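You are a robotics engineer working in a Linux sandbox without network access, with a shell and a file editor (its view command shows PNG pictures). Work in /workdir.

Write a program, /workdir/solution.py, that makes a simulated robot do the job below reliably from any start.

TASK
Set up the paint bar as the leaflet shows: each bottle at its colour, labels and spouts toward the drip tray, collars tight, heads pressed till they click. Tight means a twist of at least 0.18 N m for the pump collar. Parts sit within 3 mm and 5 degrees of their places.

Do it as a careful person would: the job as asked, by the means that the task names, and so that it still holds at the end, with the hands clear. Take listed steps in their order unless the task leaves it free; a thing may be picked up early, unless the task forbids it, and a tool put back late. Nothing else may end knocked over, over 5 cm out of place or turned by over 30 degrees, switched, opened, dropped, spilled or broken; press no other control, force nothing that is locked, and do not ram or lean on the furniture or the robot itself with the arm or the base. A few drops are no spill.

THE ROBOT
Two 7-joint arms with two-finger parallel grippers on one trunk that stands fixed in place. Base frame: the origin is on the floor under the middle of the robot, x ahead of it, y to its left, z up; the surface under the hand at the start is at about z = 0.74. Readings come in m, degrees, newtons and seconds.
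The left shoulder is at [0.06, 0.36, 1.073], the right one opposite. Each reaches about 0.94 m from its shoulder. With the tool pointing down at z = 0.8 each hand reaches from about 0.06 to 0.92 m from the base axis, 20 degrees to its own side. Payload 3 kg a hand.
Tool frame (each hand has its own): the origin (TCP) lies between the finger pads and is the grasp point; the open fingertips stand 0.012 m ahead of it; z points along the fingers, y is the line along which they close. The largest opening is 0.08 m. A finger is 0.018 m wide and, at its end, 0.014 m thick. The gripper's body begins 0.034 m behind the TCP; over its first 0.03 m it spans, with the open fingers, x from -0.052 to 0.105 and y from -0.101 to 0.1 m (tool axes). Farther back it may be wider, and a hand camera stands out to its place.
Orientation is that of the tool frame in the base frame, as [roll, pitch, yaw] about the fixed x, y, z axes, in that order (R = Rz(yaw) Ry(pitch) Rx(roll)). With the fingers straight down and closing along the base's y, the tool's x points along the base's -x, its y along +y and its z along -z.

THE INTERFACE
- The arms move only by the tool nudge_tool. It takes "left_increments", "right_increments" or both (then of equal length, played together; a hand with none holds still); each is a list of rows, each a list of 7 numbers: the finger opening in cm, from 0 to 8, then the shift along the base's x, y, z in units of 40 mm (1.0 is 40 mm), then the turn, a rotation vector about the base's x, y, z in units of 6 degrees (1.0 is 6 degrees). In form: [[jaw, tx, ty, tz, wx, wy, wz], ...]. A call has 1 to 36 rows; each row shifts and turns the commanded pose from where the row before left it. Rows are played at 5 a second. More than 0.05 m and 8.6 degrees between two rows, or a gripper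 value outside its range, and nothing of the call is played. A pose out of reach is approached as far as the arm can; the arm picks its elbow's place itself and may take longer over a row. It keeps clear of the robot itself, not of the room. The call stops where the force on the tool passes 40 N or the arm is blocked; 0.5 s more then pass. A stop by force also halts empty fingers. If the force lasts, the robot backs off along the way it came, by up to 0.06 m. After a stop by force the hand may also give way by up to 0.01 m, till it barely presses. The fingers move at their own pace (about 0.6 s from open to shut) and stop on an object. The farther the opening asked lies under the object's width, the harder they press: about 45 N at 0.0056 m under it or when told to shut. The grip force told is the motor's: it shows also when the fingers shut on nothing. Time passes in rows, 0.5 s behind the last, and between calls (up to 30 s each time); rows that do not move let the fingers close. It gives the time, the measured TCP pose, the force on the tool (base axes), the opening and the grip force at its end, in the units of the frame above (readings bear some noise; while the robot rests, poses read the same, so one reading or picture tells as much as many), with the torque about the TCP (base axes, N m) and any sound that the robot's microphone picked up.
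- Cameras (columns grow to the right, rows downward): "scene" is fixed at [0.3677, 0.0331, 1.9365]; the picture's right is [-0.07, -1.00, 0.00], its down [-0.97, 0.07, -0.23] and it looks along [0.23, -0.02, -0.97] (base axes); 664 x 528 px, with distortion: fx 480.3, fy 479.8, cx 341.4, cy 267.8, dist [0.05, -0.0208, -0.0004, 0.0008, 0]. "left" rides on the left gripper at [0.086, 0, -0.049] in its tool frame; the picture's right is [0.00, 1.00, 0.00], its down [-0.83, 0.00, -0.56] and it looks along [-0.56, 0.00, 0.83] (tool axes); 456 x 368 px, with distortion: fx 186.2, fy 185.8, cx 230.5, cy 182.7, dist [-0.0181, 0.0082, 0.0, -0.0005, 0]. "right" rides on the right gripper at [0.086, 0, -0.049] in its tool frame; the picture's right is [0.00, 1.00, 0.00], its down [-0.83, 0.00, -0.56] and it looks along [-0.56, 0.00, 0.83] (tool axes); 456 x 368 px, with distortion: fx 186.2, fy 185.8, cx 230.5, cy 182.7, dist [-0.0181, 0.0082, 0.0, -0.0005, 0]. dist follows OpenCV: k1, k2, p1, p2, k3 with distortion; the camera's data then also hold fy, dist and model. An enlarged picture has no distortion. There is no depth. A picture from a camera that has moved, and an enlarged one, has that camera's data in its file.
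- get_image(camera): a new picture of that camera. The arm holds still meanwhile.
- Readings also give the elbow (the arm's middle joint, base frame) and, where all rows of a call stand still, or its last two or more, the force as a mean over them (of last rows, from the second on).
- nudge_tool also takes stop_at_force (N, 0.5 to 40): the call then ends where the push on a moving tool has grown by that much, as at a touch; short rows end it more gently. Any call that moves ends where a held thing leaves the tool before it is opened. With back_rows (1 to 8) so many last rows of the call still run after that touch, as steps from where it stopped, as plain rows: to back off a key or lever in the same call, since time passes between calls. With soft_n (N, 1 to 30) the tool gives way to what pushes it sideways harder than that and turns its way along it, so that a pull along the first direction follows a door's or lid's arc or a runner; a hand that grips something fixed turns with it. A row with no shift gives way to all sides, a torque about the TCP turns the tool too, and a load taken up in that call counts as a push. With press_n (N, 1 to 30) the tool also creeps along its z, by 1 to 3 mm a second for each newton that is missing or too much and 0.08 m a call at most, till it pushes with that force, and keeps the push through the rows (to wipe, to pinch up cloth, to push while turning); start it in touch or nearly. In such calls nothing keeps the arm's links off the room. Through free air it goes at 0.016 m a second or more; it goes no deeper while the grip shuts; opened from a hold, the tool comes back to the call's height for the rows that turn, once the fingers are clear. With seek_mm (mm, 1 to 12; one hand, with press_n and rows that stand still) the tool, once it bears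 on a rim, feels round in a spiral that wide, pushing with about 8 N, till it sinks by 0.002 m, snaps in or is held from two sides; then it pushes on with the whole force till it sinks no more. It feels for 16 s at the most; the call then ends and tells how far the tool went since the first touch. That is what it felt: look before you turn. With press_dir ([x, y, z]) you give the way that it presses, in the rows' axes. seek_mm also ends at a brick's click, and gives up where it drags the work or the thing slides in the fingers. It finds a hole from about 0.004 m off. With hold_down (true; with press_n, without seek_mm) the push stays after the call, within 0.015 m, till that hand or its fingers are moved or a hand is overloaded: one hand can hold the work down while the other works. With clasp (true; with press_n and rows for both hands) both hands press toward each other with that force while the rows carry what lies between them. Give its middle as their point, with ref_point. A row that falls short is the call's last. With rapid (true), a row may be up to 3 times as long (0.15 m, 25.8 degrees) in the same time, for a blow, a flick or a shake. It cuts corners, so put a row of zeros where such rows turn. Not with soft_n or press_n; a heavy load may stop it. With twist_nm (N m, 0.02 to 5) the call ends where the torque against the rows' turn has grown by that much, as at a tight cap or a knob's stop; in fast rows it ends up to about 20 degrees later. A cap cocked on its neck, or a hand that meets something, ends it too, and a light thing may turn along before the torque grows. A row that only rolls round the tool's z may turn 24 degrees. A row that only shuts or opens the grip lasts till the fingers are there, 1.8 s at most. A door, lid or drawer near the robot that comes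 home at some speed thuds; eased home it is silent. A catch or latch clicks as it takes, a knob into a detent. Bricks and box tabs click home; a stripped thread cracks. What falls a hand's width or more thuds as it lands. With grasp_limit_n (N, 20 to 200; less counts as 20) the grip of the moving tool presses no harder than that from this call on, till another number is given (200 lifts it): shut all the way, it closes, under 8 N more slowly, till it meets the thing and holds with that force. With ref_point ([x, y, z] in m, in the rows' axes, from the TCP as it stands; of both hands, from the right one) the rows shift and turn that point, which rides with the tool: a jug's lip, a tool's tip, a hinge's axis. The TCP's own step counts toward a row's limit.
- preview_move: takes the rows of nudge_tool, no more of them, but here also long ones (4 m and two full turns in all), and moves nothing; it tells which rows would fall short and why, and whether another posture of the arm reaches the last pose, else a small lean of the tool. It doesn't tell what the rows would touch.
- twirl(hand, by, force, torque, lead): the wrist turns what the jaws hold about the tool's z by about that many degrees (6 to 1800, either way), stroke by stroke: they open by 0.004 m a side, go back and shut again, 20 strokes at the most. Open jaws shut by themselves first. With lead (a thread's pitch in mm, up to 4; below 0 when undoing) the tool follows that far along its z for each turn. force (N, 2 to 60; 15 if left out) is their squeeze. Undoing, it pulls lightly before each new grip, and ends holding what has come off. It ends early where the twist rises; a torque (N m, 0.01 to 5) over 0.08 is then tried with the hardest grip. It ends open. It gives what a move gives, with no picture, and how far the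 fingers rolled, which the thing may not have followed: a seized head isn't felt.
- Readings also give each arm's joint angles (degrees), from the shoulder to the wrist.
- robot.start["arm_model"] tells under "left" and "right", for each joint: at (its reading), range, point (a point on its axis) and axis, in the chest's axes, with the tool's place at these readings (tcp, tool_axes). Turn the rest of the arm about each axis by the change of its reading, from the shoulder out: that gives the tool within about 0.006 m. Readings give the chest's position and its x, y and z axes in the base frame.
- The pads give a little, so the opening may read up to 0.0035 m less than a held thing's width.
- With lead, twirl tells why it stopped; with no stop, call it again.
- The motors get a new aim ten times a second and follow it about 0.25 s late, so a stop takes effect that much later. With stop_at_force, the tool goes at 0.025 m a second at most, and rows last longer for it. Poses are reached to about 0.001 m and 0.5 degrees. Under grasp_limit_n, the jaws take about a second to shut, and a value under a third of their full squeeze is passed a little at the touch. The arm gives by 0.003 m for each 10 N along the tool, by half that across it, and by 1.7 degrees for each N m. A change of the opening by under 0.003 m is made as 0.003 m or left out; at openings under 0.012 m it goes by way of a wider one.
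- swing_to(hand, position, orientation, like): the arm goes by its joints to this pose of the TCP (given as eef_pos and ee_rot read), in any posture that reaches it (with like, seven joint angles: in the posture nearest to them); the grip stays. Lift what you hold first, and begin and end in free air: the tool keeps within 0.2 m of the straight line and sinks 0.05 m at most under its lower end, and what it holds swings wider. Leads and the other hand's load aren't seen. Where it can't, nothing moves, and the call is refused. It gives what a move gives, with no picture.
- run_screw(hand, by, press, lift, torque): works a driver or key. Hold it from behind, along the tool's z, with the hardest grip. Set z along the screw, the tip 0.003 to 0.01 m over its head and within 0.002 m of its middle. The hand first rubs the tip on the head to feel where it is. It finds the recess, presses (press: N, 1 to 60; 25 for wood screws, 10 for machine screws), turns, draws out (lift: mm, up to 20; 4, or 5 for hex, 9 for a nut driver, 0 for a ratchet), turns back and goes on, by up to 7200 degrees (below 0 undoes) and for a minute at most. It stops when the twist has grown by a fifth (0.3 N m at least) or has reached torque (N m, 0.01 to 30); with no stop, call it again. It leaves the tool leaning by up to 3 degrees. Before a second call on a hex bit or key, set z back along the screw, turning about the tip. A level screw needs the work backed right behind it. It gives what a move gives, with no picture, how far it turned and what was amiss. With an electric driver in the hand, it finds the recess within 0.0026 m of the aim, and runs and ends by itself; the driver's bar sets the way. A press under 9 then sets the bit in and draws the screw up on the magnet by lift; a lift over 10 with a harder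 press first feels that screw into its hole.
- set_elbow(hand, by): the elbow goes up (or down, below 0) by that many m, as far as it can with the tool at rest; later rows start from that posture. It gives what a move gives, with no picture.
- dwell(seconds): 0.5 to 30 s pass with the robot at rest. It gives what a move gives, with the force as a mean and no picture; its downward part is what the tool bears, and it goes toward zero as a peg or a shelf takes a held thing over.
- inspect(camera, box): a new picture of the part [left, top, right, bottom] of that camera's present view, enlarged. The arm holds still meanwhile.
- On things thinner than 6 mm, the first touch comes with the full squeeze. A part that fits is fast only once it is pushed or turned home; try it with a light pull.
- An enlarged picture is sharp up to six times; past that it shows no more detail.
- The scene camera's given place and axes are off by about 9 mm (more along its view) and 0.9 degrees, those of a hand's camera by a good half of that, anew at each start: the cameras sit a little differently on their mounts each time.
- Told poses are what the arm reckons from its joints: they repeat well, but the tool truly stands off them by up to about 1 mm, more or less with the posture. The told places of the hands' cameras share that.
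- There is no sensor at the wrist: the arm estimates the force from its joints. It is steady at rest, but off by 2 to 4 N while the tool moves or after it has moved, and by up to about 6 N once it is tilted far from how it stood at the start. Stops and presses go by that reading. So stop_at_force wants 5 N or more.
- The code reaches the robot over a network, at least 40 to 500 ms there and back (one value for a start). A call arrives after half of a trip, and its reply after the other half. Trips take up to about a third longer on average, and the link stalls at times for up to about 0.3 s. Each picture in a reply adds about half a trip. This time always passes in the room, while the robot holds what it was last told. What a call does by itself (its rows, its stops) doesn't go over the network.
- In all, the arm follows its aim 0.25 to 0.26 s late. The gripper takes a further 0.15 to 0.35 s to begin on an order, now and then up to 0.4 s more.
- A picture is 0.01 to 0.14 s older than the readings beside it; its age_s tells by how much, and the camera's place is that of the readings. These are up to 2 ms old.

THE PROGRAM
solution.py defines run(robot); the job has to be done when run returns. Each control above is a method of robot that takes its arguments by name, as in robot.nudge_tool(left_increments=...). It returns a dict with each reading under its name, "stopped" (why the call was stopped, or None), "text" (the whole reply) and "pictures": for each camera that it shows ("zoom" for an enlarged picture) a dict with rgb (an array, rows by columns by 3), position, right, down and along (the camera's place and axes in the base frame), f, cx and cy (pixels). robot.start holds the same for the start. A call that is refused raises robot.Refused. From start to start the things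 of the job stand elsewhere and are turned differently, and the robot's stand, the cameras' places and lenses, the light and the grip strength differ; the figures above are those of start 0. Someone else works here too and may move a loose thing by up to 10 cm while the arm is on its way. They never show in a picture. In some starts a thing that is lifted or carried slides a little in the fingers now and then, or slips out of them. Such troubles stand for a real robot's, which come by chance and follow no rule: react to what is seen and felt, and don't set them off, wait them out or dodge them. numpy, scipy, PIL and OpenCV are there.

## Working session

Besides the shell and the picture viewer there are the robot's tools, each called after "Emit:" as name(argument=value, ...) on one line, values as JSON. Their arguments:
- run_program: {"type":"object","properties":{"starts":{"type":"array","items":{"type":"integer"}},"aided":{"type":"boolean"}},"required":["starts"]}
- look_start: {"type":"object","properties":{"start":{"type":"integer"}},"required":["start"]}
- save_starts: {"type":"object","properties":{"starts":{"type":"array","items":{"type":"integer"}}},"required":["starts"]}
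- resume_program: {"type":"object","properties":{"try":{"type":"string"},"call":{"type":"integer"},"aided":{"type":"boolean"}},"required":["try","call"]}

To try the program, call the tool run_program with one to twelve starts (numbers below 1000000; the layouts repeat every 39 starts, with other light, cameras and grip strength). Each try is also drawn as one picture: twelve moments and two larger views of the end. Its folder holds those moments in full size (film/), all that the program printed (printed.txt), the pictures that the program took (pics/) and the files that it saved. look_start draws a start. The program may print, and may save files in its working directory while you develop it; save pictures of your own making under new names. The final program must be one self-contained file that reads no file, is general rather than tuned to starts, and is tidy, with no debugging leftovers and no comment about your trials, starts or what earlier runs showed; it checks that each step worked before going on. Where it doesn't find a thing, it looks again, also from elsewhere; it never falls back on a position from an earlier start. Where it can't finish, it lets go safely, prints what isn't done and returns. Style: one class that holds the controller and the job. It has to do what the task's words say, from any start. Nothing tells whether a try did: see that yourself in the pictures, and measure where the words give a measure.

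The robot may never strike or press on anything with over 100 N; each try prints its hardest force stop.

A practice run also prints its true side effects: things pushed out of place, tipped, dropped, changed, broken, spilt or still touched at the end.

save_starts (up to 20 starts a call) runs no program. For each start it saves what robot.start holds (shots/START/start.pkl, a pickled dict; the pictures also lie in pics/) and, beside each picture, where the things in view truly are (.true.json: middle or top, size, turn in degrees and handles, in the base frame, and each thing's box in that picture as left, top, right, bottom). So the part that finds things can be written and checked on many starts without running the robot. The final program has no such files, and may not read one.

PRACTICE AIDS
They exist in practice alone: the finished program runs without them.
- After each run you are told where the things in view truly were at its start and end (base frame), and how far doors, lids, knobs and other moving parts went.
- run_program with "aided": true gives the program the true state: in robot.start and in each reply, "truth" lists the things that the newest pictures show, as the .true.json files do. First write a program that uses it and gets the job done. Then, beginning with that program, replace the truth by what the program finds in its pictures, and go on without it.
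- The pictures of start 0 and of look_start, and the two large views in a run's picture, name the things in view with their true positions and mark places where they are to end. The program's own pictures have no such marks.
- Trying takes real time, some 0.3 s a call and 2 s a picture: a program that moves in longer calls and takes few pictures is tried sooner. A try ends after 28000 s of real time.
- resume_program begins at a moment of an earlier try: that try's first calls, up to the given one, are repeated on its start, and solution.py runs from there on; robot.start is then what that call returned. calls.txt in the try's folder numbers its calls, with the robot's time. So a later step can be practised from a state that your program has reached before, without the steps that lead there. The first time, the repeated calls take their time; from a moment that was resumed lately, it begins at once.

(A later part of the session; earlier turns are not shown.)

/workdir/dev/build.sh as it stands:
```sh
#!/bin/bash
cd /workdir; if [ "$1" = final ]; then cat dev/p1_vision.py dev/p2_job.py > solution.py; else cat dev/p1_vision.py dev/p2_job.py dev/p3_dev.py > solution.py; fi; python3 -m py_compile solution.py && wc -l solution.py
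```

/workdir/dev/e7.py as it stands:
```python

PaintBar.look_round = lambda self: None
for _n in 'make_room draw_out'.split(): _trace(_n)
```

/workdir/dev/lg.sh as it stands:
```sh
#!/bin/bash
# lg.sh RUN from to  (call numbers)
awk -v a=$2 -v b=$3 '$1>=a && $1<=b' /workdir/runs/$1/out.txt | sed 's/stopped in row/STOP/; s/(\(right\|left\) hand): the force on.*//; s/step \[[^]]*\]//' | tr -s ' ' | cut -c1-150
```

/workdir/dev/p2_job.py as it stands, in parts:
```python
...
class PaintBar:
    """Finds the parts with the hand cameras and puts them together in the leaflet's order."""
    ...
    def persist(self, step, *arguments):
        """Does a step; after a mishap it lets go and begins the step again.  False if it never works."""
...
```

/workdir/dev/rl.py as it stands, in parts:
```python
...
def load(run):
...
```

```bash
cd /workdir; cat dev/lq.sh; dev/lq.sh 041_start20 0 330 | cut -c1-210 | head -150
```

```text
#!/bin/bash
# lq.sh RUN from to [minq]: log without survey fits, weak fits and small moves
dev/lg.sh $1 $2 $3 | grep -v "joints\| n8 \|swing_to" | awk -v m=${4:-0.6} '{ if ($0 ~ /fit#/) { match($0,/q [0-9.]+/); q=substr($0,RSTART+2,RLENGTH-2); if (q+0>m && $1!=last) {print; last=$1} } else if ($3!="." || $0 ~ /STOP|heard|SHORT/) print }' | cut -c1-145
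 0 0 install blue bottle6
 0 0 hunt blue bottle6
 0 0 survey
 28 429 fit#44 bottle n3 q 0.89/0.84 at [681.7 198.4 763.7] -50.3 err [ 0.7 -0.4 -0.1] dyaw -0.3 tilt 89.7/90
 33 462 fit#45 stand n2 q 0.90/0.87 at [676.3 64.2 740.2] -145.8 err [ 0.3 -0.8 0.2] dyaw 0.2 tilt 0.0/0
 39 476 fit#48 bottle n3 q 0.77/0.69 at [681.9 198.5 764.2] -50.2 err [ 0.9 -0.4 -0.6] dyaw -0.2 tilt 90.8/90
 39 476 find_label left blue bottle6
 56 532 -> True
 56 532 plan_pass blue bottle6 
 56 532 -> plan(left cost 13.7 at [ 0.2 5. 19.9] head 91 lean 91 yaw 0) | None
 56 532 make_room blue bottle6 [3]
 60 548 fit#80 bottle n2 q 0.92/0.86 at [526.3 240.1 739.8] 35.0 err [ 0.3 0.1 -0.2] dyaw -0.0 tilt 0.0/0
 60 548 take green bottle7 plan(left cost 0.0 at [ 0. 0. 104.] head -0 lean 0 yaw 0)
 63 551 fit#83 bottle n1 q 0.94/0.86 at [526.8 240.2 739.8] 35.2 err [ 0.6 0.2 -0.2] dyaw 0.2 tilt 0.2/0
 67 559 . left 7 [526.2 240.3 879.5] F [-1.2, 0.7, 0.0] T [-0.13, -0.06, 0.23] w 0.0 STOP 7 (left hand): the held thing left the tool; the comman
 67 559 !! the green bottle has slipped out of the fingers
 69 562 install blue bottle6
 73 571 fit#85 stand n2 q 0.88/0.83 at [676.3 64.2 740.1] -146.0 err [ 0.3 -0.8 0.1] dyaw 0.0 tilt 0.0/0
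 79 585 fit#88 bottle n3 q 0.81/0.69 at [682. 198.4 764.1] -50.5 err [ 0.7 -0.2 -0.5] dyaw -0.5 tilt 90.6/90
 79 585 find_label left blue bottle6
 96 641 -> True
 96 641 plan_pass blue bottle6 
 96 641 -> plan(left cost 13.1 at [ 0. 5. 19.9] head 91 lean 91 yaw 0) | None
 96 641 make_room blue bottle6 [3]
 96 641 -> False
 96 641 take blue bottle6 plan(left cost 13.1 at [ 0. 5. 19.9] head 91 lean 91 yaw 0)
 99 655 fit#120 bottle n1 q 0.80/0.58 at [681.8 198. 764.1] -50.7 err [ 0.5 -0.5 -0.7] dyaw -0.7 tilt 90.8/90
107 668 draw_out left
108 670 !! the blue bottle must first be laid down where there is more room
108 670 set_down left blue bottle6
111 688 . left 36 [700.5 359.8 769.1] F [-0.4, 0.1, -0.8] T [-0.05, -0.02, 0.11] w 0.0466 STOP 34 
113 692 install blue bottle6
113 692 hunt blue bottle6
113 692 survey
139 770 fit#196 bottle n3 q 0.84/0.79 at [714.1 372. 765.9] -50.0 err [ 0.2 -1. 0. ] dyaw -0.0 tilt 91.9/90
143 797 fit#200 stand n2 q 0.91/0.87 at [676.4 64.2 740. ] -146.0 err [ 0.4 -0.8 0. ] dyaw -0.0 tilt 0.0/0
149 810 fit#203 bottle n3 q 0.67/0.61 at [714.9 372.1 764. ] -50.2 err [ 0.8 -0.7 -0.3] dyaw -0.2 tilt 90.3/90
149 810 find_label left blue bottle6
165 861 -> True
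165 861 plan_pass blue bottle6 
165 861 -> plan(left cost 0.1 at [-0. 0. 44.] head -90 lean 90 yaw 0) | plan(right cost 0.0 at [ 0. 0. 104.] head -120 lean 0 yaw 0)
174 880 fit#235 stand n2 q 0.78/0.73 at [676.1 64.5 740. ] -145.9 err [ 0.1 -0.5 0. ] dyaw 0.1 tilt 0.0/0
175 885 take blue bottle6 plan(left cost 0.1 at [-0. 0. 44.] head -90 lean 90 yaw 0)
178 893 fit#238 bottle n1 q 0.64/0.53 at [714.7 371.8 763.7] -50.5 err [ 0.5 -0.8 -0.5] dyaw -0.5 tilt 90.2/90
185 905 draw_out left
186 907 pass_over blue bottle6 plan(left cost 0.1 at [-0. 0. 44.] head -90 lean 90 yaw 0) plan(right cost 0.0 at [ 0. 0. 104.] head -120 lean 0 y
188 914 meet blue bottle6 plan(left cost 0.1 at [-0. 0. 44.] head -90 lean 90 yaw 0) plan(right cost 0.0 at [ 0. 0. 104.] head -120 lean 0 yaw 0)
196 928 fit#240 bottle n2 q 0.76/0.65 at [ 521. -0. 1109.2] -1.1 err [ 0.9 -0. -1.2] dyaw -1.1 tilt 47.8/48
211 957 put blue bottle6 right 0
212 960 . right 26 [ 574.6 -266.8 1064.4] F [0.7, -0.7, -0.6] T [-0.08, 0.06, 0.13] w 0.0 STOP 12 (right hand): the held thing left the tool; the
212 960 !! the blue bottle has slipped out of the fingers
214 963 install blue bottle6
214 963 hunt blue bottle6
214 963 survey
246 1044 fit#320 bottle n3 q 0.76/0.74 at [ 562.3 -293.3 740.2] 71.2 err [0.2 0.7 0.2] dyaw 0.2 tilt 0.1/0
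252 1078 fit#339 stand n2 q 0.84/0.80 at [676.1 64.2 740. ] -146.0 err [ 0.1 -0.8 -0. ] dyaw -0.0 tilt 0.0/0
258 1092 fit#342 bottle n3 q 0.63/0.57 at [ 562.6 -293.7 739.2] 71.8 err [ 0.2 0.4 -0.8] dyaw 0.8 tilt 0.4/0
258 1092 find_label right blue bottle6
264 1129 -> True
264 1129 take blue bottle6 plan(right cost 0.1 at [ 0. 0. 104.] head -120 lean 0 yaw 0)
267 1134 fit#374 bottle n1 q 0.92/0.84 at [ 562.4 -293.7 739.3] 161.3 err [ 0.3 0.3 -0.7] dyaw 0.3 tilt 0.1/0
275 1145 draw_out right
276 1148 put blue bottle6 right 0
279 1157 fit#376 bottle n1 q 0.92/0.81 at [695.5 34.5 803.3] -146.5 err [-0.4 -0.9 0.3] dyaw -0.5 tilt 0.6/0
279 1157 hold moved [-0.2 -0.9 0.8 -0.4 0.1 -0.8]
280 1157 fit#377 stand n1 q 0.89/0.79 at [675.7 64.4 739.9] -145.9 err [-0.2 -0.7 -0.1] dyaw 0.1 tilt 0.1/0
284 1166 . right 9 [695.1 36.7 854.6] F [0.5, 0.0, -1.2] T [0.06, -0.02, 0.18] w 0.026 STOP 7 
286 1170 check_seat right blue bottle6
292 1183 fit#379 bottle n3 q 0.69/0.62 at [694.9 36.9 751.3] -145.6 err [ 0.2 -0.2 -0.7] dyaw 0.4 tilt 0.3/0
292 1183 find_label right blue bottle6
292 1183 -> True
292 1183 install green bottle7
292 1183 hunt green bottle7
292 1183 survey
320 1242 fit#401 bottle n3 q 0.88/0.82 at [522.5 241.6 739.9] 36.7 err [ 0.3 -0.3 -0.1] dyaw 0.7 tilt 0.2/0
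325 1271 fit#420 stand n2 q 0.89/0.83 at [676.3 64.3 740. ] -146.0 err [ 0.3 -0.7 -0. ] dyaw 0.0 tilt 0.0/0
```

View /workdir/runs/041_start20/film.png

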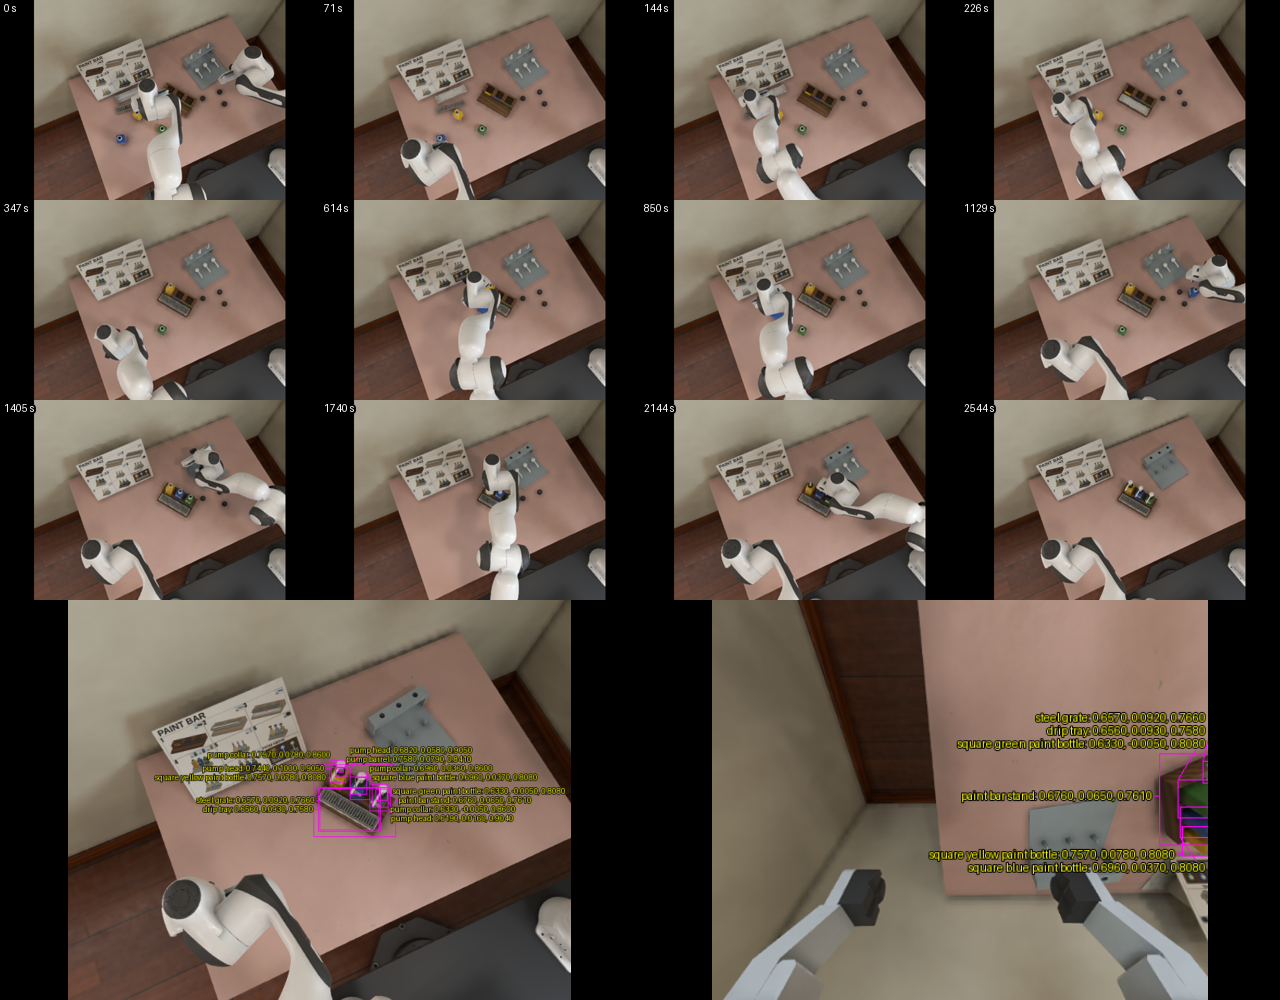

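```bash
cd /workdir; cat > dev/e8.py <<'EOF'

PaintBar.make_room = lambda self, thing, parts: False
def _main(job):
    job.persist(job.install, job.bottles[1]); job.persist(job.withdraw)
EOF
cat dev/p1_vision.py dev/p2_job.py dev/p3_dev.py dev/state20.py dev/e7.py dev/e8.py > solution.py; python3 -m py_compile solution.py
```

```text
(no output)
```

Emit:
resume_program(try="036_start20", call=419, aided=true)

```text
start 20: the program ran to its end; ended at 1542 s after 192 calls; force stops 0; side effects: none; picture: runs/042_start20/film.png
truly, at the start (base frame, m): paint bar stand middle [0.676, 0.065, 0.761], turned -146.0 degrees; square yellow paint bottle middle [0.683, 0.343, 0.796], turned -141.0 degrees; pump barrel middle [0.889, -0.138, 0.813], turned -80.0 degrees; square blue paint bottle middle [0.579, 0.499, 0.796], turned 167.0 degrees; pump barrel middle [0.901, -0.207, 0.813], turned -80.0 degrees; square green paint bottle middle [0.526, 0.24, 0.796], turned 35.0 degrees; pump barrel middle [0.913, -0.276, 0.813], turned -80.0 degrees; drip tray middle [0.85, 0.33, 0.748], turned -90.0 degrees; steel grate middle [0.77, 0.37, 0.752], turned -96.0 degrees; pump collar middle [0.617, -0.103, 0.748], turned 179.0 degrees; pump head middle [0.785, -0.156, 0.774], turned -80.0 degrees; pump collar middle [0.611, -0.23, 0.748], turned 156.0 degrees; pump head middle [0.797, -0.225, 0.774], turned -80.0 degrees; pump collar middle [0.523, -0.218, 0.748], turned -147.0 degrees; pump head middle [0.809, -0.294, 0.774], turned -80.0 degrees; drying board middle [0.81, -0.222, 0.788], turned -80.0 degrees
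truly, at the end (base frame, m): paint bar stand middle [0.679, 0.061, 0.761], turned -148.0 degrees; square yellow paint bottle middle [0.76, 0.073, 0.808], turned -148.0 degrees; pump barrel middle [0.889, -0.138, 0.813], turned -80.0 degrees; square blue paint bottle middle [0.698, 0.033, 0.808], turned -147.0 degrees; pump barrel middle [0.901, -0.207, 0.813], turned -80.0 degrees; square green paint bottle middle [0.526, 0.24, 0.796], turned 35.0 degrees; pump barrel middle [0.913, -0.276, 0.813], turned -80.0 degrees; drip tray middle [0.66, 0.09, 0.758], turned -148.0 degrees; steel grate middle [0.66, 0.09, 0.766], turned -147.0 degrees; pump collar middle [0.617, -0.103, 0.748], turned 179.0 degrees; pump head middle [0.785, -0.156, 0.774], turned -80.0 degrees; pump collar middle [0.611, -0.23, 0.748], turned 156.0 degrees; pump head middle [0.797, -0.225, 0.774], turned -80.0 degrees; pump collar middle [0.523, -0.218, 0.748], turned -147.0 degrees; pump head middle [0.809, -0.294, 0.774], turned -80.0 degrees
the blue bottle must first be laid down where there is more room
```

```bash
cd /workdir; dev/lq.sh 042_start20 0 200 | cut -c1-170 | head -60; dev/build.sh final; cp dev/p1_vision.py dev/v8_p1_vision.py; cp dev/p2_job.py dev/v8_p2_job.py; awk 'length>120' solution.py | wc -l
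```

```text
 0 0 install blue bottle6
 0 0 hunt blue bottle6
 0 0 survey
 28 1066 fit#44 bottle n3 q 0.83/0.75 at [664.1 169.1 763.1] -68.9 err [ 0.9 -0.1 0.1] dyaw 0.1 tilt 89.0/90
 32 1100 fit#45 stand n2 q 0.91/0.88 at [678.2 62.2 740. ] -147.2 err [ 0.2 0.2 -0. ] dyaw -0.2 tilt 0.0/0
 38 1114 fit#48 bottle n3 q 0.73/0.64 at [663.6 168.8 764.3] -69.0 err [ 0.3 -0.3 -0.3] dyaw 0.0 tilt 90.7/90
 38 1114 find_label left blue bottle6
 55 1174 -> True
 55 1174 plan_pass blue bottle6 
 55 1174 -> plan(right cost 8.4 at [-4.2 -0.1 64.4] head -131 lean 91 yaw 0) | None
 64 1202 fit#80 bottle n3 q 0.71/0.67 at [663. 169.3 764.5] -68.7 err [-0.2 0. -0.4] dyaw 0.3 tilt 90.9/90
 64 1202 take blue bottle6 plan(right cost 8.4 at [-4.2 -0.1 64.4] head -131 lean 91 yaw 0)
 67 1235 fit#112 bottle n1 q 0.77/0.66 at [663.3 168.9 764.6] -68.8 err [ 0.1 -0.4 -0.3] dyaw 0.2 tilt 91.0/90
 75 1247 draw_out right
 76 1250 !! the blue bottle must first be laid down where there is more room
 76 1250 set_down right blue bottle6
 79 1269 . right 30 [ 461.1 -399.7 765.5] F [1.6, 0.6, -2.0] T [0.07, 0.31, 0.08] w 0.0472 STOP 27 
 81 1273 install blue bottle6
 81 1273 hunt blue bottle6
 81 1273 survey
109 1331 fit#154 bottle n3 q 0.79/0.73 at [ 437.2 -480. 766.2] 163.4 err [ 0.2 0.6 -0.4] dyaw -0.6 tilt 92.7/90
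114 1361 fit#158 stand n2 q 0.81/0.73 at [679. 60.6 739.9] -147.8 err [-0. -0.3 -0.1] dyaw 0.2 tilt 0.0/0
121 1377 fit#161 bottle n3 q 0.78/0.68 at [ 437.2 -480.9 762.9] 163.7 err [-0.1 -0.1 -0.5] dyaw -0.3 tilt 89.4/90
121 1377 find_label right blue bottle6
128 1415 -> True
128 1415 plan_pass blue bottle6 
128 1415 -> plan(right cost 0.1 at [-0. 0. 44.] head -90 lean 89 yaw 0) | plan(left cost 0.0 at [ 0. 0. 104.] head 60 lean 0 yaw 0)
133 1430 fit#193 stand n2 q 0.89/0.88 at [679.3 60.3 740.2] -147.7 err [ 0.3 -0.7 0.2] dyaw 0.3 tilt 0.0/0
134 1434 take blue bottle6 plan(right cost 0.1 at [-0. 0. 44.] head -90 lean 89 yaw 0)
138 1442 fit#196 bottle n1 q 0.65/0.50 at [ 436.8 -480.8 762.8] 163.5 err [-0.3 -0.1 -0.8] dyaw -0.5 tilt 89.5/90
144 1452 draw_out right
145 1454 pass_over blue bottle6 plan(right cost 0.1 at [-0. 0. 44.] head -90 lean 89 yaw 0) plan(left cost 0.0 at [ 0. 0. 104.] head 60 lean 0 ya
147 1460 meet blue bottle6 plan(right cost 0.1 at [-0. 0. 44.] head -90 lean 89 yaw 0) plan(left cost 0.0 at [ 0. 0. 104.] head 60 lean 0 yaw 0)
155 1473 fit#198 bottle n2 q 0.78/0.64 at [ 517.9 -0.3 1110.3] 179.7 err [-0.2 -0.5 -0.5] dyaw -0.3 tilt 48.3/48
169 1500 put blue bottle6 left 0
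172 1510 fit#219 bottle n1 q 0.84/0.78 at [698. 32.8 803.3] -147.8 err [-0.2 -0.9 0.3] dyaw -0.8 tilt 0.8/1
172 1510 hold moved [ 0.5 1.4 0.1 0.5 -0.4 -0.1]
173 1510 fit#220 stand n1 q 0.81/0.74 at [679.2 60.6 740.3] -147.8 err [ 0.2 -0.4 0.3] dyaw 0.2 tilt 0.1/0
178 1520 . left 9 [698.1 31.4 856.2] F [-0.6, -0.4, -0.4] T [0.22, 0.07, 0.19] w 0.026 STOP 7 
180 1524 check_seat left blue bottle6
187 1534 fit#222 bottle n3 q 0.85/0.79 at [698. 32.9 751.8] -147.7 err [-0. -0.5 -0.2] dyaw -0.7 tilt 0.3/0
187 1534 find_label left blue bottle6
187 1534 -> True
190 1542 end; real 512 cpu 160
1850 solution.py
0
```

Emit:
run_program(starts=[59,65])

```text
start 59: the program ran to its end; ended at 1916 s after 859 calls; force stops 0; side effects: none; picture: runs/043_start59/film.png
truly, at the start (base frame, m): paint bar stand middle [0.676, 0.065, 0.761], turned -146.0 degrees; square yellow paint bottle middle [0.683, 0.342, 0.796], turned -141.0 degrees; pump barrel middle [0.889, -0.138, 0.813], turned -80.0 degrees; square blue paint bottle middle [0.579, 0.499, 0.796], turned 167.0 degrees; pump barrel middle [0.901, -0.207, 0.813], turned -80.0 degrees; square green paint bottle middle [0.526, 0.24, 0.796], turned 35.0 degrees; pump barrel middle [0.913, -0.276, 0.813], turned -80.0 degrees; drip tray middle [0.85, 0.33, 0.748], turned -90.0 degrees; steel grate middle [0.77, 0.37, 0.752], turned -96.0 degrees; pump collar middle [0.617, -0.103, 0.748], turned 178.0 degrees; pump head middle [0.785, -0.156, 0.774], turned -80.0 degrees; pump collar middle [0.611, -0.23, 0.748], turned 156.0 degrees; pump head middle [0.797, -0.225, 0.774], turned -80.0 degrees; pump collar middle [0.523, -0.218, 0.748], turned -147.0 degrees; pump head middle [0.809,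 -0.294, 0.774], turned -80.0 degrees; drying board middle [0.81, -0.223, 0.788], turned -80.0 degrees
truly, at the end (base frame, m): paint bar stand middle [0.677, 0.065, 0.761], turned -146.0 degrees; square yellow paint bottle middle [0.757, 0.079, 0.808], turned -146.0 degrees; pump barrel middle [0.757, 0.079, 0.841], turned -77.0 degrees; square blue paint bottle middle [0.696, 0.037, 0.808], turned -145.0 degrees; pump barrel middle [0.696, 0.037, 0.841], turned -81.0 degrees; square green paint bottle middle [0.635, -0.005, 0.808], turned -146.0 degrees; pump barrel middle [0.636, -0.004, 0.841], turned -56.0 degrees; drip tray middle [0.656, 0.095, 0.758], turned -146.0 degrees; steel grate middle [0.654, 0.095, 0.766], turned -146.0 degrees; pump collar middle [0.635, -0.005, 0.86], turned -3.0 degrees; pump head middle [0.743, 0.1, 0.905], turned -146.0 degrees; pump collar middle [0.696, 0.037, 0.86], turned -6.0 degrees; pump head middle [0.682, 0.058, 0.905], turned -146.0 degrees; pump collar middle [0.757, 0.079, 0.86], turned 55.0 degrees; pump head middle [0.622, 0.016, 0.906], turned -146.0 degrees
The paint bar is set up.

start 65: the program ran to its end; ended at 1653 s after 914 calls; force stops 0; side effects: none; picture: runs/043_start65/film.png
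truly, at the start (base frame, m): paint bar stand middle [0.451, -0.048, 0.761], turned -79.0 degrees; square yellow paint bottle middle [0.609, 0.243, 0.796], turned -26.0 degrees; pump barrel middle [0.808, -0.293, 0.813], turned -88.0 degrees; square blue paint bottle middle [0.694, 0.322, 0.796], turned -26.0 degrees; pump barrel middle [0.811, -0.363, 0.813], turned -88.0 degrees; square green paint bottle middle [0.607, 0.069, 0.796], turned 8.0 degrees; pump barrel middle [0.814, -0.433, 0.813], turned -88.0 degrees; drip tray middle [0.794, 0.237, 0.748], turned -97.0 degrees; steel grate middle [0.495, 0.232, 0.752], turned -107.0 degrees; pump collar middle [0.628, -0.139, 0.748], turned -66.0 degrees; pump head middle [0.703, -0.297, 0.774], turned -88.0 degrees; pump collar middle [0.602, -0.355, 0.754], turned 45.0 degrees; pump head middle [0.706, -0.367, 0.774], turned -88.0 degrees; pump collar middle [0.605, -0.441, 0.754], turned 108.0 degrees; pump head middle [0.708, -0.437, 0.774], turned -88.0 degrees; drying board middle [0.718, -0.367, 0.788], turned -88.0 degrees
truly, at the end (base frame, m): paint bar stand middle [0.451, -0.048, 0.761], turned -79.0 degrees; square yellow paint bottle middle [0.472, 0.032, 0.808], turned -79.0 degrees; pump barrel middle [0.472, 0.032, 0.841], turned -49.0 degrees; square blue paint bottle middle [0.485, -0.041, 0.808], turned -79.0 degrees; pump barrel middle [0.486, -0.041, 0.841], turned -49.0 degrees; square green paint bottle middle [0.499, -0.114, 0.808], turned -79.0 degrees; pump barrel middle [0.5, -0.114, 0.841], turned -51.0 degrees; drip tray middle [0.416, -0.053, 0.758], turned -79.0 degrees; steel grate middle [0.416, -0.053, 0.766], turned -79.0 degrees; pump collar middle [0.485, -0.041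, 0.86], turned 128.0 degrees; pump head middle [0.447, 0.028, 0.905], turned -80.0 degrees; pump collar middle [0.472, 0.032, 0.86], turned -108.0 degrees; pump head middle [0.461, -0.046, 0.905], turned -79.0 degrees; pump collar middle [0.499, -0.114, 0.86], turned -41.0 degrees; pump head middle [0.475, -0.119, 0.906], turned -79.0 degrees
the grate doesn't sit right
The paint bar is set up.
```

```bash
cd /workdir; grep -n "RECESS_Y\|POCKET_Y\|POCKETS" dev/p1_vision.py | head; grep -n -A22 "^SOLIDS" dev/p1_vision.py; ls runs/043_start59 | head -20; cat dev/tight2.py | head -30
```

```text
20:POCKETS = (-74.0, 0.0, 74.0)
21:POCKET_Y, RECESS_Y = 34.2, -35.7
201:        for x in POCKETS:
202:            edges += rectangle(x - 25, x + 25, POCKET_Y - 25, POCKET_Y + 25, 41.7, (7, 7))
280:        pockets = np.vstack([patch(x - 16, x + 16, 18, 50) for x in POCKETS])
281:        strips = np.vstack([patch(x - 18, x + 18, 0, 4) for x in POCKETS])
117:SOLIDS = {
118-    "stand": [box(-118, 118, -70, 70, 0, 10), box(-118, 118, -70, -63, 0, 16),
119-              box(-118, -109, -70, 0, 0, 16), box(109, 118, -70, 0, 0, 16),
120-              box(-118, 118, -8.5, 9, 0, 16), box(-118, 118, -1.5, 9, 0, 42),
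121-              box(-118, 118, 59.3, 70, 0, 42)]
122-             + [box(x0, x1, -1.5, 70, 0, 42) for x0, x1 in ((-118, -99), (-49, -25), (25, 49), (99, 118))],
123-    "tray": [box(-107, 107, -25, 25, 0, 3), box(-106, 106, -26, -23, 1, 16), box(-106, 106, 23, 26, 1, 16),
124-             box(-108, -105, -24, 24, 1, 16), box(105, 108, -24, 24, 1, 16)],
125-    "grate": [box(-103, 103, -21, 21, 0, 9), box(-38.8, -35.2, -12, 12, 0, 25), box(35.2, 38.8, -12, 12, 0, 25)],
126-    "bottle": [box(-24, 24, -17.5, 17.5, 3, 82), box(-17.5, 17.5, -24, 24, 3, 82), box(-21.5, 21.5, -21.5, 21.5, 0, 86),
127-               drum(17, 80, 90), drum(13.1, 80, 111.3)],
128-    "barrel": [drum(2.9, -85, 0), drum(8.5, -23, 0), drum(12.5, 0, 2), drum(7, 0, 20), drum(4, 0, 38),
129-               drum(2.8, 0, 40)],
130-    "collar": [drum(17, 0.8, 14.5), drum(15.8, 0, 17)],
131-    "head": [drum(7.4, 0, 15), drum(13.4, 16, 25), drum(11.5, 14, 27.5), box(-3, 3, -58, 0, 17, 22.5),
132-             box(-2.8, 2.8, -62, -57, 9.2, 17)],
133-    "board": [box(-115, 115, -117.5, 117.5, 0, 6), box(-115, 115, 72.5, 112.5, 66, 96),
134-              box(-115, -105, 72.5, 112.5, 0, 96), box(105, 115, 72.5, 112.5, 0, 96)]
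135-             + [box(x - half, x + half, 12.5 - half, 12.5 + half, 0, z)
136-                for x in RACK_PLACES for half, z in ((6.5, 20), (3.5, 33))],
137-    "leaflet": [box(-210, 210, 0.51 * z - 97, 0.51 * z - 94, z, z + 3) for z in range(0, 270, 12)],
138-}
139-
calls.txt
film
film.png
pics
printed.txt
solution.py
import pickle,sys,glob,numpy as np
verbose=len(sys.argv)>2
for d in sorted(glob.glob(f'/workdir/runs/{sys.argv[1]}_start*'), key=lambda d:int(d.split('start')[1])):
    A,_=pickle.load(open(d+'/all.pkl','rb')); L=open(d+'/out.txt').read().split('\n'); out=[]
    for i,l in enumerate(L):
        if ' tighten ' not in l: continue
        c=int(l.split()[0]); h='left' if 'left' in l else 'right'; at=np.array(A[c+4][h+'_eef_pos'][:2])*1000
        end=int(next(m for m in L[i:] if ' twists ' in m).split()[0])
        def get(a,name):
            ts=[t for t in a['truth'] or [] if name in t['name'] and np.hypot(*(np.array(t['centre'][:2])*1000-at))<12]
            return ts[0] if ts else None
        rows=[(a['call'],get(a,'collar'),get(a,'bottle'),a[h+'_ft_torque'][2] if h+'_ft_torque' in a else 0,a.get(h+'_width',0)) for a in A[c-1:end+12]]
        rows=[r for r in rows if r[1]]
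        yaw=np.degrees(np.unwrap(np.radians([r[1]['yaw'] for r in rows])))
        if verbose:
            print(' '.join(f"{r[0]-c}:{yaw[0]-y:.0f}@{r[1]['centre'][2]*1000:.1f}" for r,y in zip(rows,yaw))); continue
        b=[r[2]['yaw'] for r in rows if r[2]]
        out.append(f"{yaw[0]-yaw[-1]+((b[-1]-b[0]+180)%360-180 if b else 0):.0f} (z {rows[0][1]['centre'][2]*1000:.1f}>{rows[-1][1]['centre'][2]*1000:.1f}, n{len(rows)})")
    print(d.split('/')[-1],out)
    if verbose: break
```

```bash
cd /workdir; cat > dev/ends.py <<'EOF'
import pickle,sys,glob,numpy as np
np.set_printoptions(suppress=True,precision=1,linewidth=200)
for pat in sys.argv[1:]:
  for d in sorted(glob.glob(f'/workdir/runs/{pat}_start*'), key=lambda d:int(d.split('start')[1])):
    try: A,_=pickle.load(open(d+'/all.pkl','rb'))
    except Exception: continue
    last={}
    for a in A:
        for t in a.get('truth') or []:
            if not t['name'].startswith('pump'): last[t['name']]=t
    s=last['paint bar stand']; y=np.radians(s['yaw']); R=np.array([[np.cos(y),np.sin(y)],[-np.sin(y),np.cos(y)]])
    rel=lambda t: R@(np.array(t['centre'][:2])-s['centre'][:2])*1000
    tr=rel(last['drip tray'])-(0,-35.7); g=rel(last['steel grate'])-(0,-35.7)
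    bs=[rel(t) for n,t in last.items() if 'bottle' in n]; bs=[b-(74*round(b[0]/74),34.2) for b in bs]
    print(d.split('/')[-1],'tray',tr,'grate',g,'%.1f'%np.hypot(*g),'g-t %.1f'%np.hypot(*(g-tr)),'bottles',np.round([np.hypot(*b) for b in bs],1))
EOF
python3 dev/ends.py 034 027
```

```text
034_start79 tray [-0.6  0.7] grate [-0.3 -0.7] 0.7 g-t 1.4 bottles [1.1 0.9 0.7]
034_start80 tray [-1.2  0.4] grate [-2.1  0.5] 2.2 g-t 1.0 bottles [0.3 1.2 0.5]
034_start81 tray [-0.8 -1.6] grate [ 0.1 -1.8] 1.8 g-t 1.0 bottles [1.3 1.6 1.9]
034_start83 tray [-0.2  0.3] grate [0.3 1.2] 1.3 g-t 1.0 bottles [1.2 1.2 0.3]
034_start86 tray [0.7 1.1] grate [2.1 1.1] 2.4 g-t 1.4 bottles [0.5 0.3 1. ]
034_start88 tray [-0.1 -0.4] grate [-0.2 -1.4] 1.4 g-t 1.0 bottles [1.4 1.  0.5]
034_start89 tray [ 0.5 -0.2] grate [ 0.3 -1.2] 1.2 g-t 1.0 bottles [1.2 1.  0.3]
034_start91 tray [-0.2 -0.4] grate [ 0.6 -0.9] 1.1 g-t 1.0 bottles [1.1 0.9 1.3]
034_start93 tray [-0.4 -0.5] grate [-1.1  0.1] 1.2 g-t 1.0 bottles [0.7 1.  0.7]
034_start94 tray [1.8 0.6] grate [ 0.6 -0. ] 0.6 g-t 1.4 bottles [1.  0.3 1. ]
034_start95 tray [ 0.1 -0.2] grate [ 0.1 -0.2] 0.2 g-t 0.0 bottles [1.1 1.5 0.9]
034_start96 tray [0.5 0.7] grate [1.1 1.5] 1.9 g-t 1.0 bottles [1.2 0.7 0.8]
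027_start0 tray [-0.9 -1. ] grate [-0.9 -1. ] 1.3 g-t 0.0 bottles [1.5 2.  1.5]
027_start7 tray [-0.9 -1.2] grate [-1.7  0. ] 1.7 g-t 1.4 bottles [0.3 0.3 0.5]
027_start9 tray [-0.2 -0.5] grate [-0.1 -1.5] 1.5 g-t 1.0 bottles [1.6 1.1 1.1]
027_start12 tray [ 0.1 -0.4] grate [ 1.1 -1.4] 1.8 g-t 1.4 bottles [0.7 0.8 2. ]
027_start14 tray [ 1.2 -1. ] grate [ 0.8 -1.9] 2.0 g-t 1.0 bottles [0.5 0.8 1. ]
027_start19 tray [-0.1 -0.6] grate [ 0.9 -0.8] 1.2 g-t 1.0 bottles [1.6 0.9 0.5]
027_start42 tray [-0.7 -0.6] grate [0.5 0.2] 0.5 g-t 1.4 bottles [0.6 0.4 1.3]
027_start46 tray [-0.1 -0.2] grate [-0.1 -0.2] 0.2 g-t 0.0 bottles [0.9 0.8 0.4]
027_start52 tray [0.9 1.3] grate [0.4 0.5] 0.6 g-t 1.0 bottles [0.5 1.1 0.3]
027_start56 tray [-0.1  0.8] grate [1.1 0. ] 1.1 g-t 1.4 bottles [1.1 0.7 0.4]
027_start57 tray [-1.5  0.5] grate [-0.5 -1.5] 1.6 g-t 2.2 bottles [1.3 0.5 0.5]
027_start85 tray [1.5 0.3] grate [ 1.2 -0.7] 1.4 g-t 1.0 bottles [1.3 1.5 1.5]
```

Emit:
run_program(starts=[30,31,32,33,34])

```text
start 30: the program ran to its end; ended at 1871 s after 925 calls; force stops 0; side effects: none; picture: runs/044_start30/film.png
truly, at the start (base frame, m): paint bar stand middle [0.688, 0.002, 0.761], turned 163.0 degrees; square yellow paint bottle middle [0.539, 0.381, 0.796], turned 178.0 degrees; pump barrel middle [0.858, -0.205, 0.813], turned -97.0 degrees; square blue paint bottle middle [0.612, 0.514, 0.796], turned -128.0 degrees; pump barrel middle [0.849, -0.274, 0.813], turned -97.0 degrees; square green paint bottle middle [0.543, 0.21, 0.796], turned 117.0 degrees; pump barrel middle [0.84, -0.344, 0.813], turned -97.0 degrees; drip tray middle [0.78, 0.341, 0.748], turned -90.0 degrees; steel grate middle [0.62, 0.36, 0.752], turned -92.0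 degrees; pump collar middle [0.49, -0.103, 0.748], turned -3.0 degrees; pump head middle [0.754, -0.192, 0.774], turned -97.0 degrees; pump collar middle [0.505, -0.187, 0.748], turned -128.0 degrees; pump head middle [0.745, -0.261, 0.774], turned -97.0 degrees; pump collar middle [0.665, -0.382, 0.752], turned -134.0 degrees; pump head middle [0.736, -0.33, 0.774], turned -97.0 degrees; drying board middle [0.757, -0.263, 0.788], turned -97.0 degrees
truly, at the end (base frame, m): paint bar stand middle [0.68, 0.06, 0.761], turned 117.0 degrees; square yellow paint bottle middle [0.684, -0.021, 0.808], turned 117.0 degrees; pump barrel middle [0.684, -0.021, 0.841], turned -94.0 degrees; square blue paint bottle middle [0.65, 0.044, 0.808], turned 118.0 degrees; pump barrel middle [0.649, 0.044, 0.841], turned -94.0 degrees; square green paint bottle middle [0.615, 0.11, 0.808], turned 117.0 degrees; pump barrel middle [0.615, 0.11, 0.841], turned -65.0 degrees; drip tray middle [0.712, 0.075, 0.758], turned 117.0 degrees; steel grate middle [0.712, 0.076, 0.766], turned -62.0 degrees; pump collar middle [0.65, 0.044, 0.86], turned 148.0 degrees; pump head middle [0.706, -0.009, 0.906], turned 118.0 degrees; pump collar middle [0.684, -0.021, 0.86], turned 49.0 degrees; pump head middle [0.672, 0.055, 0.905], turned 117.0 degrees; pump collar middle [0.615, 0.11, 0.86], turned 72.0 degrees; pump head middle [0.637, 0.122, 0.905], turned 118.0 degrees
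The paint bar is set up.

start 31: the program ran to its end; ended at 1689 s after 939 calls; force stops 0; side effects: none; picture: runs/044_start31/film.png
truly, at the start (base frame, m): paint bar stand middle [0.76, -0.065, 0.761], turned -164.0 degrees; square yellow paint bottle middle [0.61, 0.278, 0.796], turned 60.0 degrees; pump barrel middle [0.854, -0.283, 0.813], turned -77.0 degrees; square blue paint bottle middle [0.532, 0.362, 0.796], turned 140.0 degrees; pump barrel middle [0.87, -0.352, 0.813], turned -77.0 degrees; square green paint bottle middle [0.688, 0.197, 0.796], turned 176.0 degrees; pump barrel middle [0.886, -0.42, 0.813], turned -77.0 degrees; drip tray middle [0.855, 0.199, 0.748], turned 86.0 degrees; steel grate middle [0.769, 0.222, 0.752], turned -81.0 degrees; pump collar middle [0.554, -0.154, 0.748], turned 123.0 degrees; pump head middle [0.752, -0.307, 0.774], turned -77.0 degrees; pump collar middle [0.692, -0.393, 0.754], turned -77.0 degrees; pump head middle [0.768, -0.376, 0.774], turned -77.0 degrees; pump collar middle [0.522, -0.386, 0.748], turned 60.0 degrees; pump head middle [0.784, -0.444, 0.774], turned -77.0 degrees; drying board middle [0.78, -0.373, 0.788], turned -77.0 degrees
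truly, at the end (base frame, m): paint bar stand middle [0.601, 0.02, 0.761], turned -164.0 degrees; square yellow paint bottle middle [0.682, 0.008, 0.808], turned -164.0 degrees; pump barrel middle [0.683, 0.008, 0.841], turned -45.0 degrees; square blue paint bottle middle [0.611, -0.012, 0.808], turned -164.0 degrees; pump barrel middle [0.611, -0.012, 0.841], turned -45.0 degrees; square green paint bottle middle [0.539, -0.032, 0.808], turned -164.0 degrees; pump barrel middle [0.539, -0.032, 0.841], turned -47.0 degrees; drip tray middle [0.591, 0.054, 0.758], turned 16.0 degrees; steel grate middle [0.591, 0.055, 0.766], turned 15.0 degrees; pump collar middle [0.611, -0.012, 0.86], turned -63.0 degrees; pump head middle [0.676, 0.032, 0.906], turned -164.0 degrees; pump collar middle [0.539, -0.032, 0.86], turned 131.0 degrees; pump head middle [0.604, 0.012, 0.905], turned -164.0 degrees; pump collar middle [0.682, 0.008, 0.86], turned -89.0 degrees; pump head middle [0.532, -0.008, 0.905], turned -164.0 degrees
The paint bar is set up.

start 32: the program ran to its end; ended at 2075 s after 994 calls; force stops 0; side effects: none; picture: runs/044_start32/film.png
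truly, at the start (base frame, m): paint bar stand middle [0.713, -0.085, 0.761], turned 164.0 degrees; square yellow paint bottle middle [0.52, 0.091, 0.796], turned -65.0 degrees; pump barrel middle [0.793, -0.258, 0.813], turned -90.0 degrees; square blue paint bottle middle [0.619, 0.363, 0.796], turned 16.0 degrees; pump barrel middle [0.793, -0.328, 0.813], turned -90.0 degrees; square green paint bottle middle [0.679, 0.069, 0.796], turned 40.0 degrees; pump barrel middle [0.794, -0.398, 0.813], turned -90.0 degrees; drip tray middle [0.807, 0.241, 0.748], turned -99.0 degrees; steel grate middle [0.707, 0.258, 0.752], turned -82.0 degrees; pump collar middle [0.523, -0.215, 0.748], turned 40.0 degrees; pump head middle [0.688, -0.259, 0.774], turned -90.0 degrees; pump collar middle [0.611, -0.376, 0.754], turned 9.0 degrees; pump head middle [0.688, -0.329, 0.774], turned -90.0 degrees; pump collar middle [0.511, -0.472, 0.748], turned 55.0 degrees; pump head middle [0.689, -0.399, 0.774], turned -90.0 degrees; drying board middle [0.701, -0.329, 0.788], turned -90.0 degrees
truly, at the end (base frame, m): paint bar stand middle [0.44, -0.12, 0.761], turned -137.0 degrees; square yellow paint bottle middle [0.518, -0.094, 0.808], turned -137.0 degrees; pump barrel middle [0.519, -0.094, 0.841], turned -78.0 degrees; square blue paint bottle middle [0.464, -0.144, 0.808], turned -137.0 degrees; pump barrel middle [0.464, -0.144, 0.841], turned -78.0 degrees; square green paint bottle middle [0.409, -0.195, 0.808], turned -137.0 degrees; pump barrel middle [0.409, -0.194, 0.841], turned -60.0 degrees; drip tray middle [0.415, -0.093, 0.758], turned -137.0 degrees; steel grate middle [0.414, -0.093, 0.766], turned -137.0 degrees; pump collar middle [0.518, -0.094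, 0.86], turned -129.0 degrees; pump head middle [0.501, -0.076, 0.905], turned -136.0 degrees; pump collar middle [0.409, -0.195, 0.86], turned 178.0 degrees; pump head middle [0.447, -0.126, 0.905], turned -137.0 degrees; pump collar middle [0.464, -0.144, 0.86], turned -96.0 degrees; pump head middle [0.392, -0.176, 0.905], turned -137.0 degrees
the tray has moved
The paint bar is set up.

start 33: the program ran to its end; ended at 1724 s after 890 calls; force stops 0; side effects: none; picture: runs/044_start33/film.png
truly, at the start (base frame, m): paint bar stand middle [0.725, 0.145, 0.761], turned -77.0 degrees; square yellow paint bottle middle [0.643, 0.404, 0.796], turned 164.0 degrees; pump barrel middle [0.809, -0.065, 0.813], turned -87.0 degrees; square blue paint bottle middle [0.668, 0.623, 0.796], turned 38.0 degrees; pump barrel middle [0.812, -0.135, 0.813], turned -87.0 degrees; square green paint bottle middle [0.544, 0.252, 0.796], turned -76.0 degrees; pump barrel middle [0.815, -0.205, 0.813], turned -87.0 degrees; drip tray middle [0.799, 0.441, 0.748], turned -90.0 degrees; steel grate middle [0.726, 0.401, 0.752], turned -94.0 degrees; pump collar middle [0.5, 0.06, 0.748], turned 86.0 degrees; pump head middle [0.704, -0.07, 0.774], turned -87.0 degrees; pump collar middle [0.61, -0.099, 0.754], turned -81.0 degrees; pump head middle [0.707, -0.14, 0.774], turned -87.0 degrees; pump collar middle [0.429, -0.05, 0.748], turned 131.0 degrees; pump head middle [0.71, -0.21, 0.774], turned -87.0 degrees; drying board middle [0.72, -0.139, 0.788], turned -87.0 degrees
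truly, at the end (base frame, m): paint bar stand middle [0.725, 0.145, 0.761], turned -77.0 degrees; square yellow paint bottle middle [0.742, 0.225, 0.808], turned -77.0 degrees; pump barrel middle [0.742, 0.225, 0.841], turned -77.0 degrees; square blue paint bottle middle [0.758, 0.152, 0.808], turned -77.0 degrees; pump barrel middle [0.759, 0.152, 0.841], turned -17.0 degrees; square green paint bottle middle [0.775, 0.082, 0.808], turned -77.0 degrees; pump barrel middle [0.775, 0.082, 0.841], turned -78.0 degrees; drip tray middle [0.69, 0.138, 0.758], turned 103.0 degrees; steel grate middle [0.69, 0.138, 0.766], turned -77.0 degrees; pump collar middle [0.775, 0.082, 0.86], turned -101.0 degrees; pump head middle [0.718, 0.22, 0.905], turned -77.0 degrees; pump collar middle [0.742, 0.225, 0.86], turned 129.0 degrees; pump head middle [0.734, 0.147, 0.905], turned -78.0 degrees; pump collar middle [0.758, 0.152, 0.86], turned -20.0 degrees; pump head middle [0.751, 0.076, 0.905], turned -77.0 degrees
The paint bar is set up.

start 34: the program ran to its end; ended at 1634 s after 931 calls; force stops 0; side effects: none; picture: runs/044_start34/film.png
truly, at the start (base frame, m): paint bar stand middle [0.459, -0.063, 0.761], turned 178.0 degrees; square yellow paint bottle middle [0.437, 0.191, 0.796], turned 2.0 degrees; pump barrel middle [0.866, -0.159, 0.813], turned -81.0 degrees; square blue paint bottle middle [0.398, 0.266, 0.796], turned 1.0 degrees; pump barrel middle [0.878, -0.228, 0.813], turned -81.0 degrees; square green paint bottle middle [0.671, 0.139, 0.796], turned 42.0 degrees; pump barrel middle [0.889, -0.297, 0.813], turned -81.0 degrees; drip tray middle [0.631, 0.262, 0.748], turned -171.0 degrees; steel grate middle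 [0.742, 0.011, 0.752], turned 172.0 degrees; pump collar middle [0.651, -0.192, 0.753], turned 8.0 degrees; pump head middle [0.762, -0.176, 0.774], turned -81.0 degrees; pump collar middle [0.51, -0.326, 0.748], turned 102.0 degrees; pump head middle [0.774, -0.245, 0.774], turned -81.0 degrees; pump collar middle [0.597, -0.448, 0.748], turned -24.0 degrees; pump head middle [0.785, -0.314, 0.774], turned -81.0 degrees; drying board middle [0.786, -0.243, 0.788], turned -81.0 degrees
truly, at the end (base frame, m): paint bar stand middle [0.46, -0.061, 0.761], turned -152.0 degrees; square yellow paint bottle middle [0.542, -0.056, 0.808], turned -152.0 degrees; pump barrel middle [0.542, -0.056, 0.841], turned -63.0 degrees; square blue paint bottle middle [0.477, -0.091, 0.808], turned -152.0 degrees; pump barrel middle [0.477, -0.091, 0.841], turned -63.0 degrees; square green paint bottle middle [0.41, -0.126, 0.808], turned -152.0 degrees; pump barrel middle [0.409, -0.125, 0.841], turned -61.0 degrees; drip tray middle [0.442, -0.029, 0.758], turned -152.0 degrees; steel grate middle [0.443, -0.029, 0.766], turned -152.0 degrees; pump collar middle [0.477, -0.091, 0.86], turned -170.0 degrees; pump head middle [0.53, -0.034, 0.905], turned -152.0 degrees; pump collar middle [0.542, -0.056, 0.86], turned -65.0 degrees; pump head middle [0.465, -0.069, 0.905], turned -152.0 degrees; pump collar middle [0.41, -0.126, 0.86], turned 174.0 degrees; pump head middle [0.397, -0.103, 0.906], turned -152.0 degrees
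The paint bar is set up.
```

```bash
cd /workdir; cat dev/v8_p1_vision.py dev/v8_p2_job.py | cmp - solution.py && echo same
```

```text
same
```

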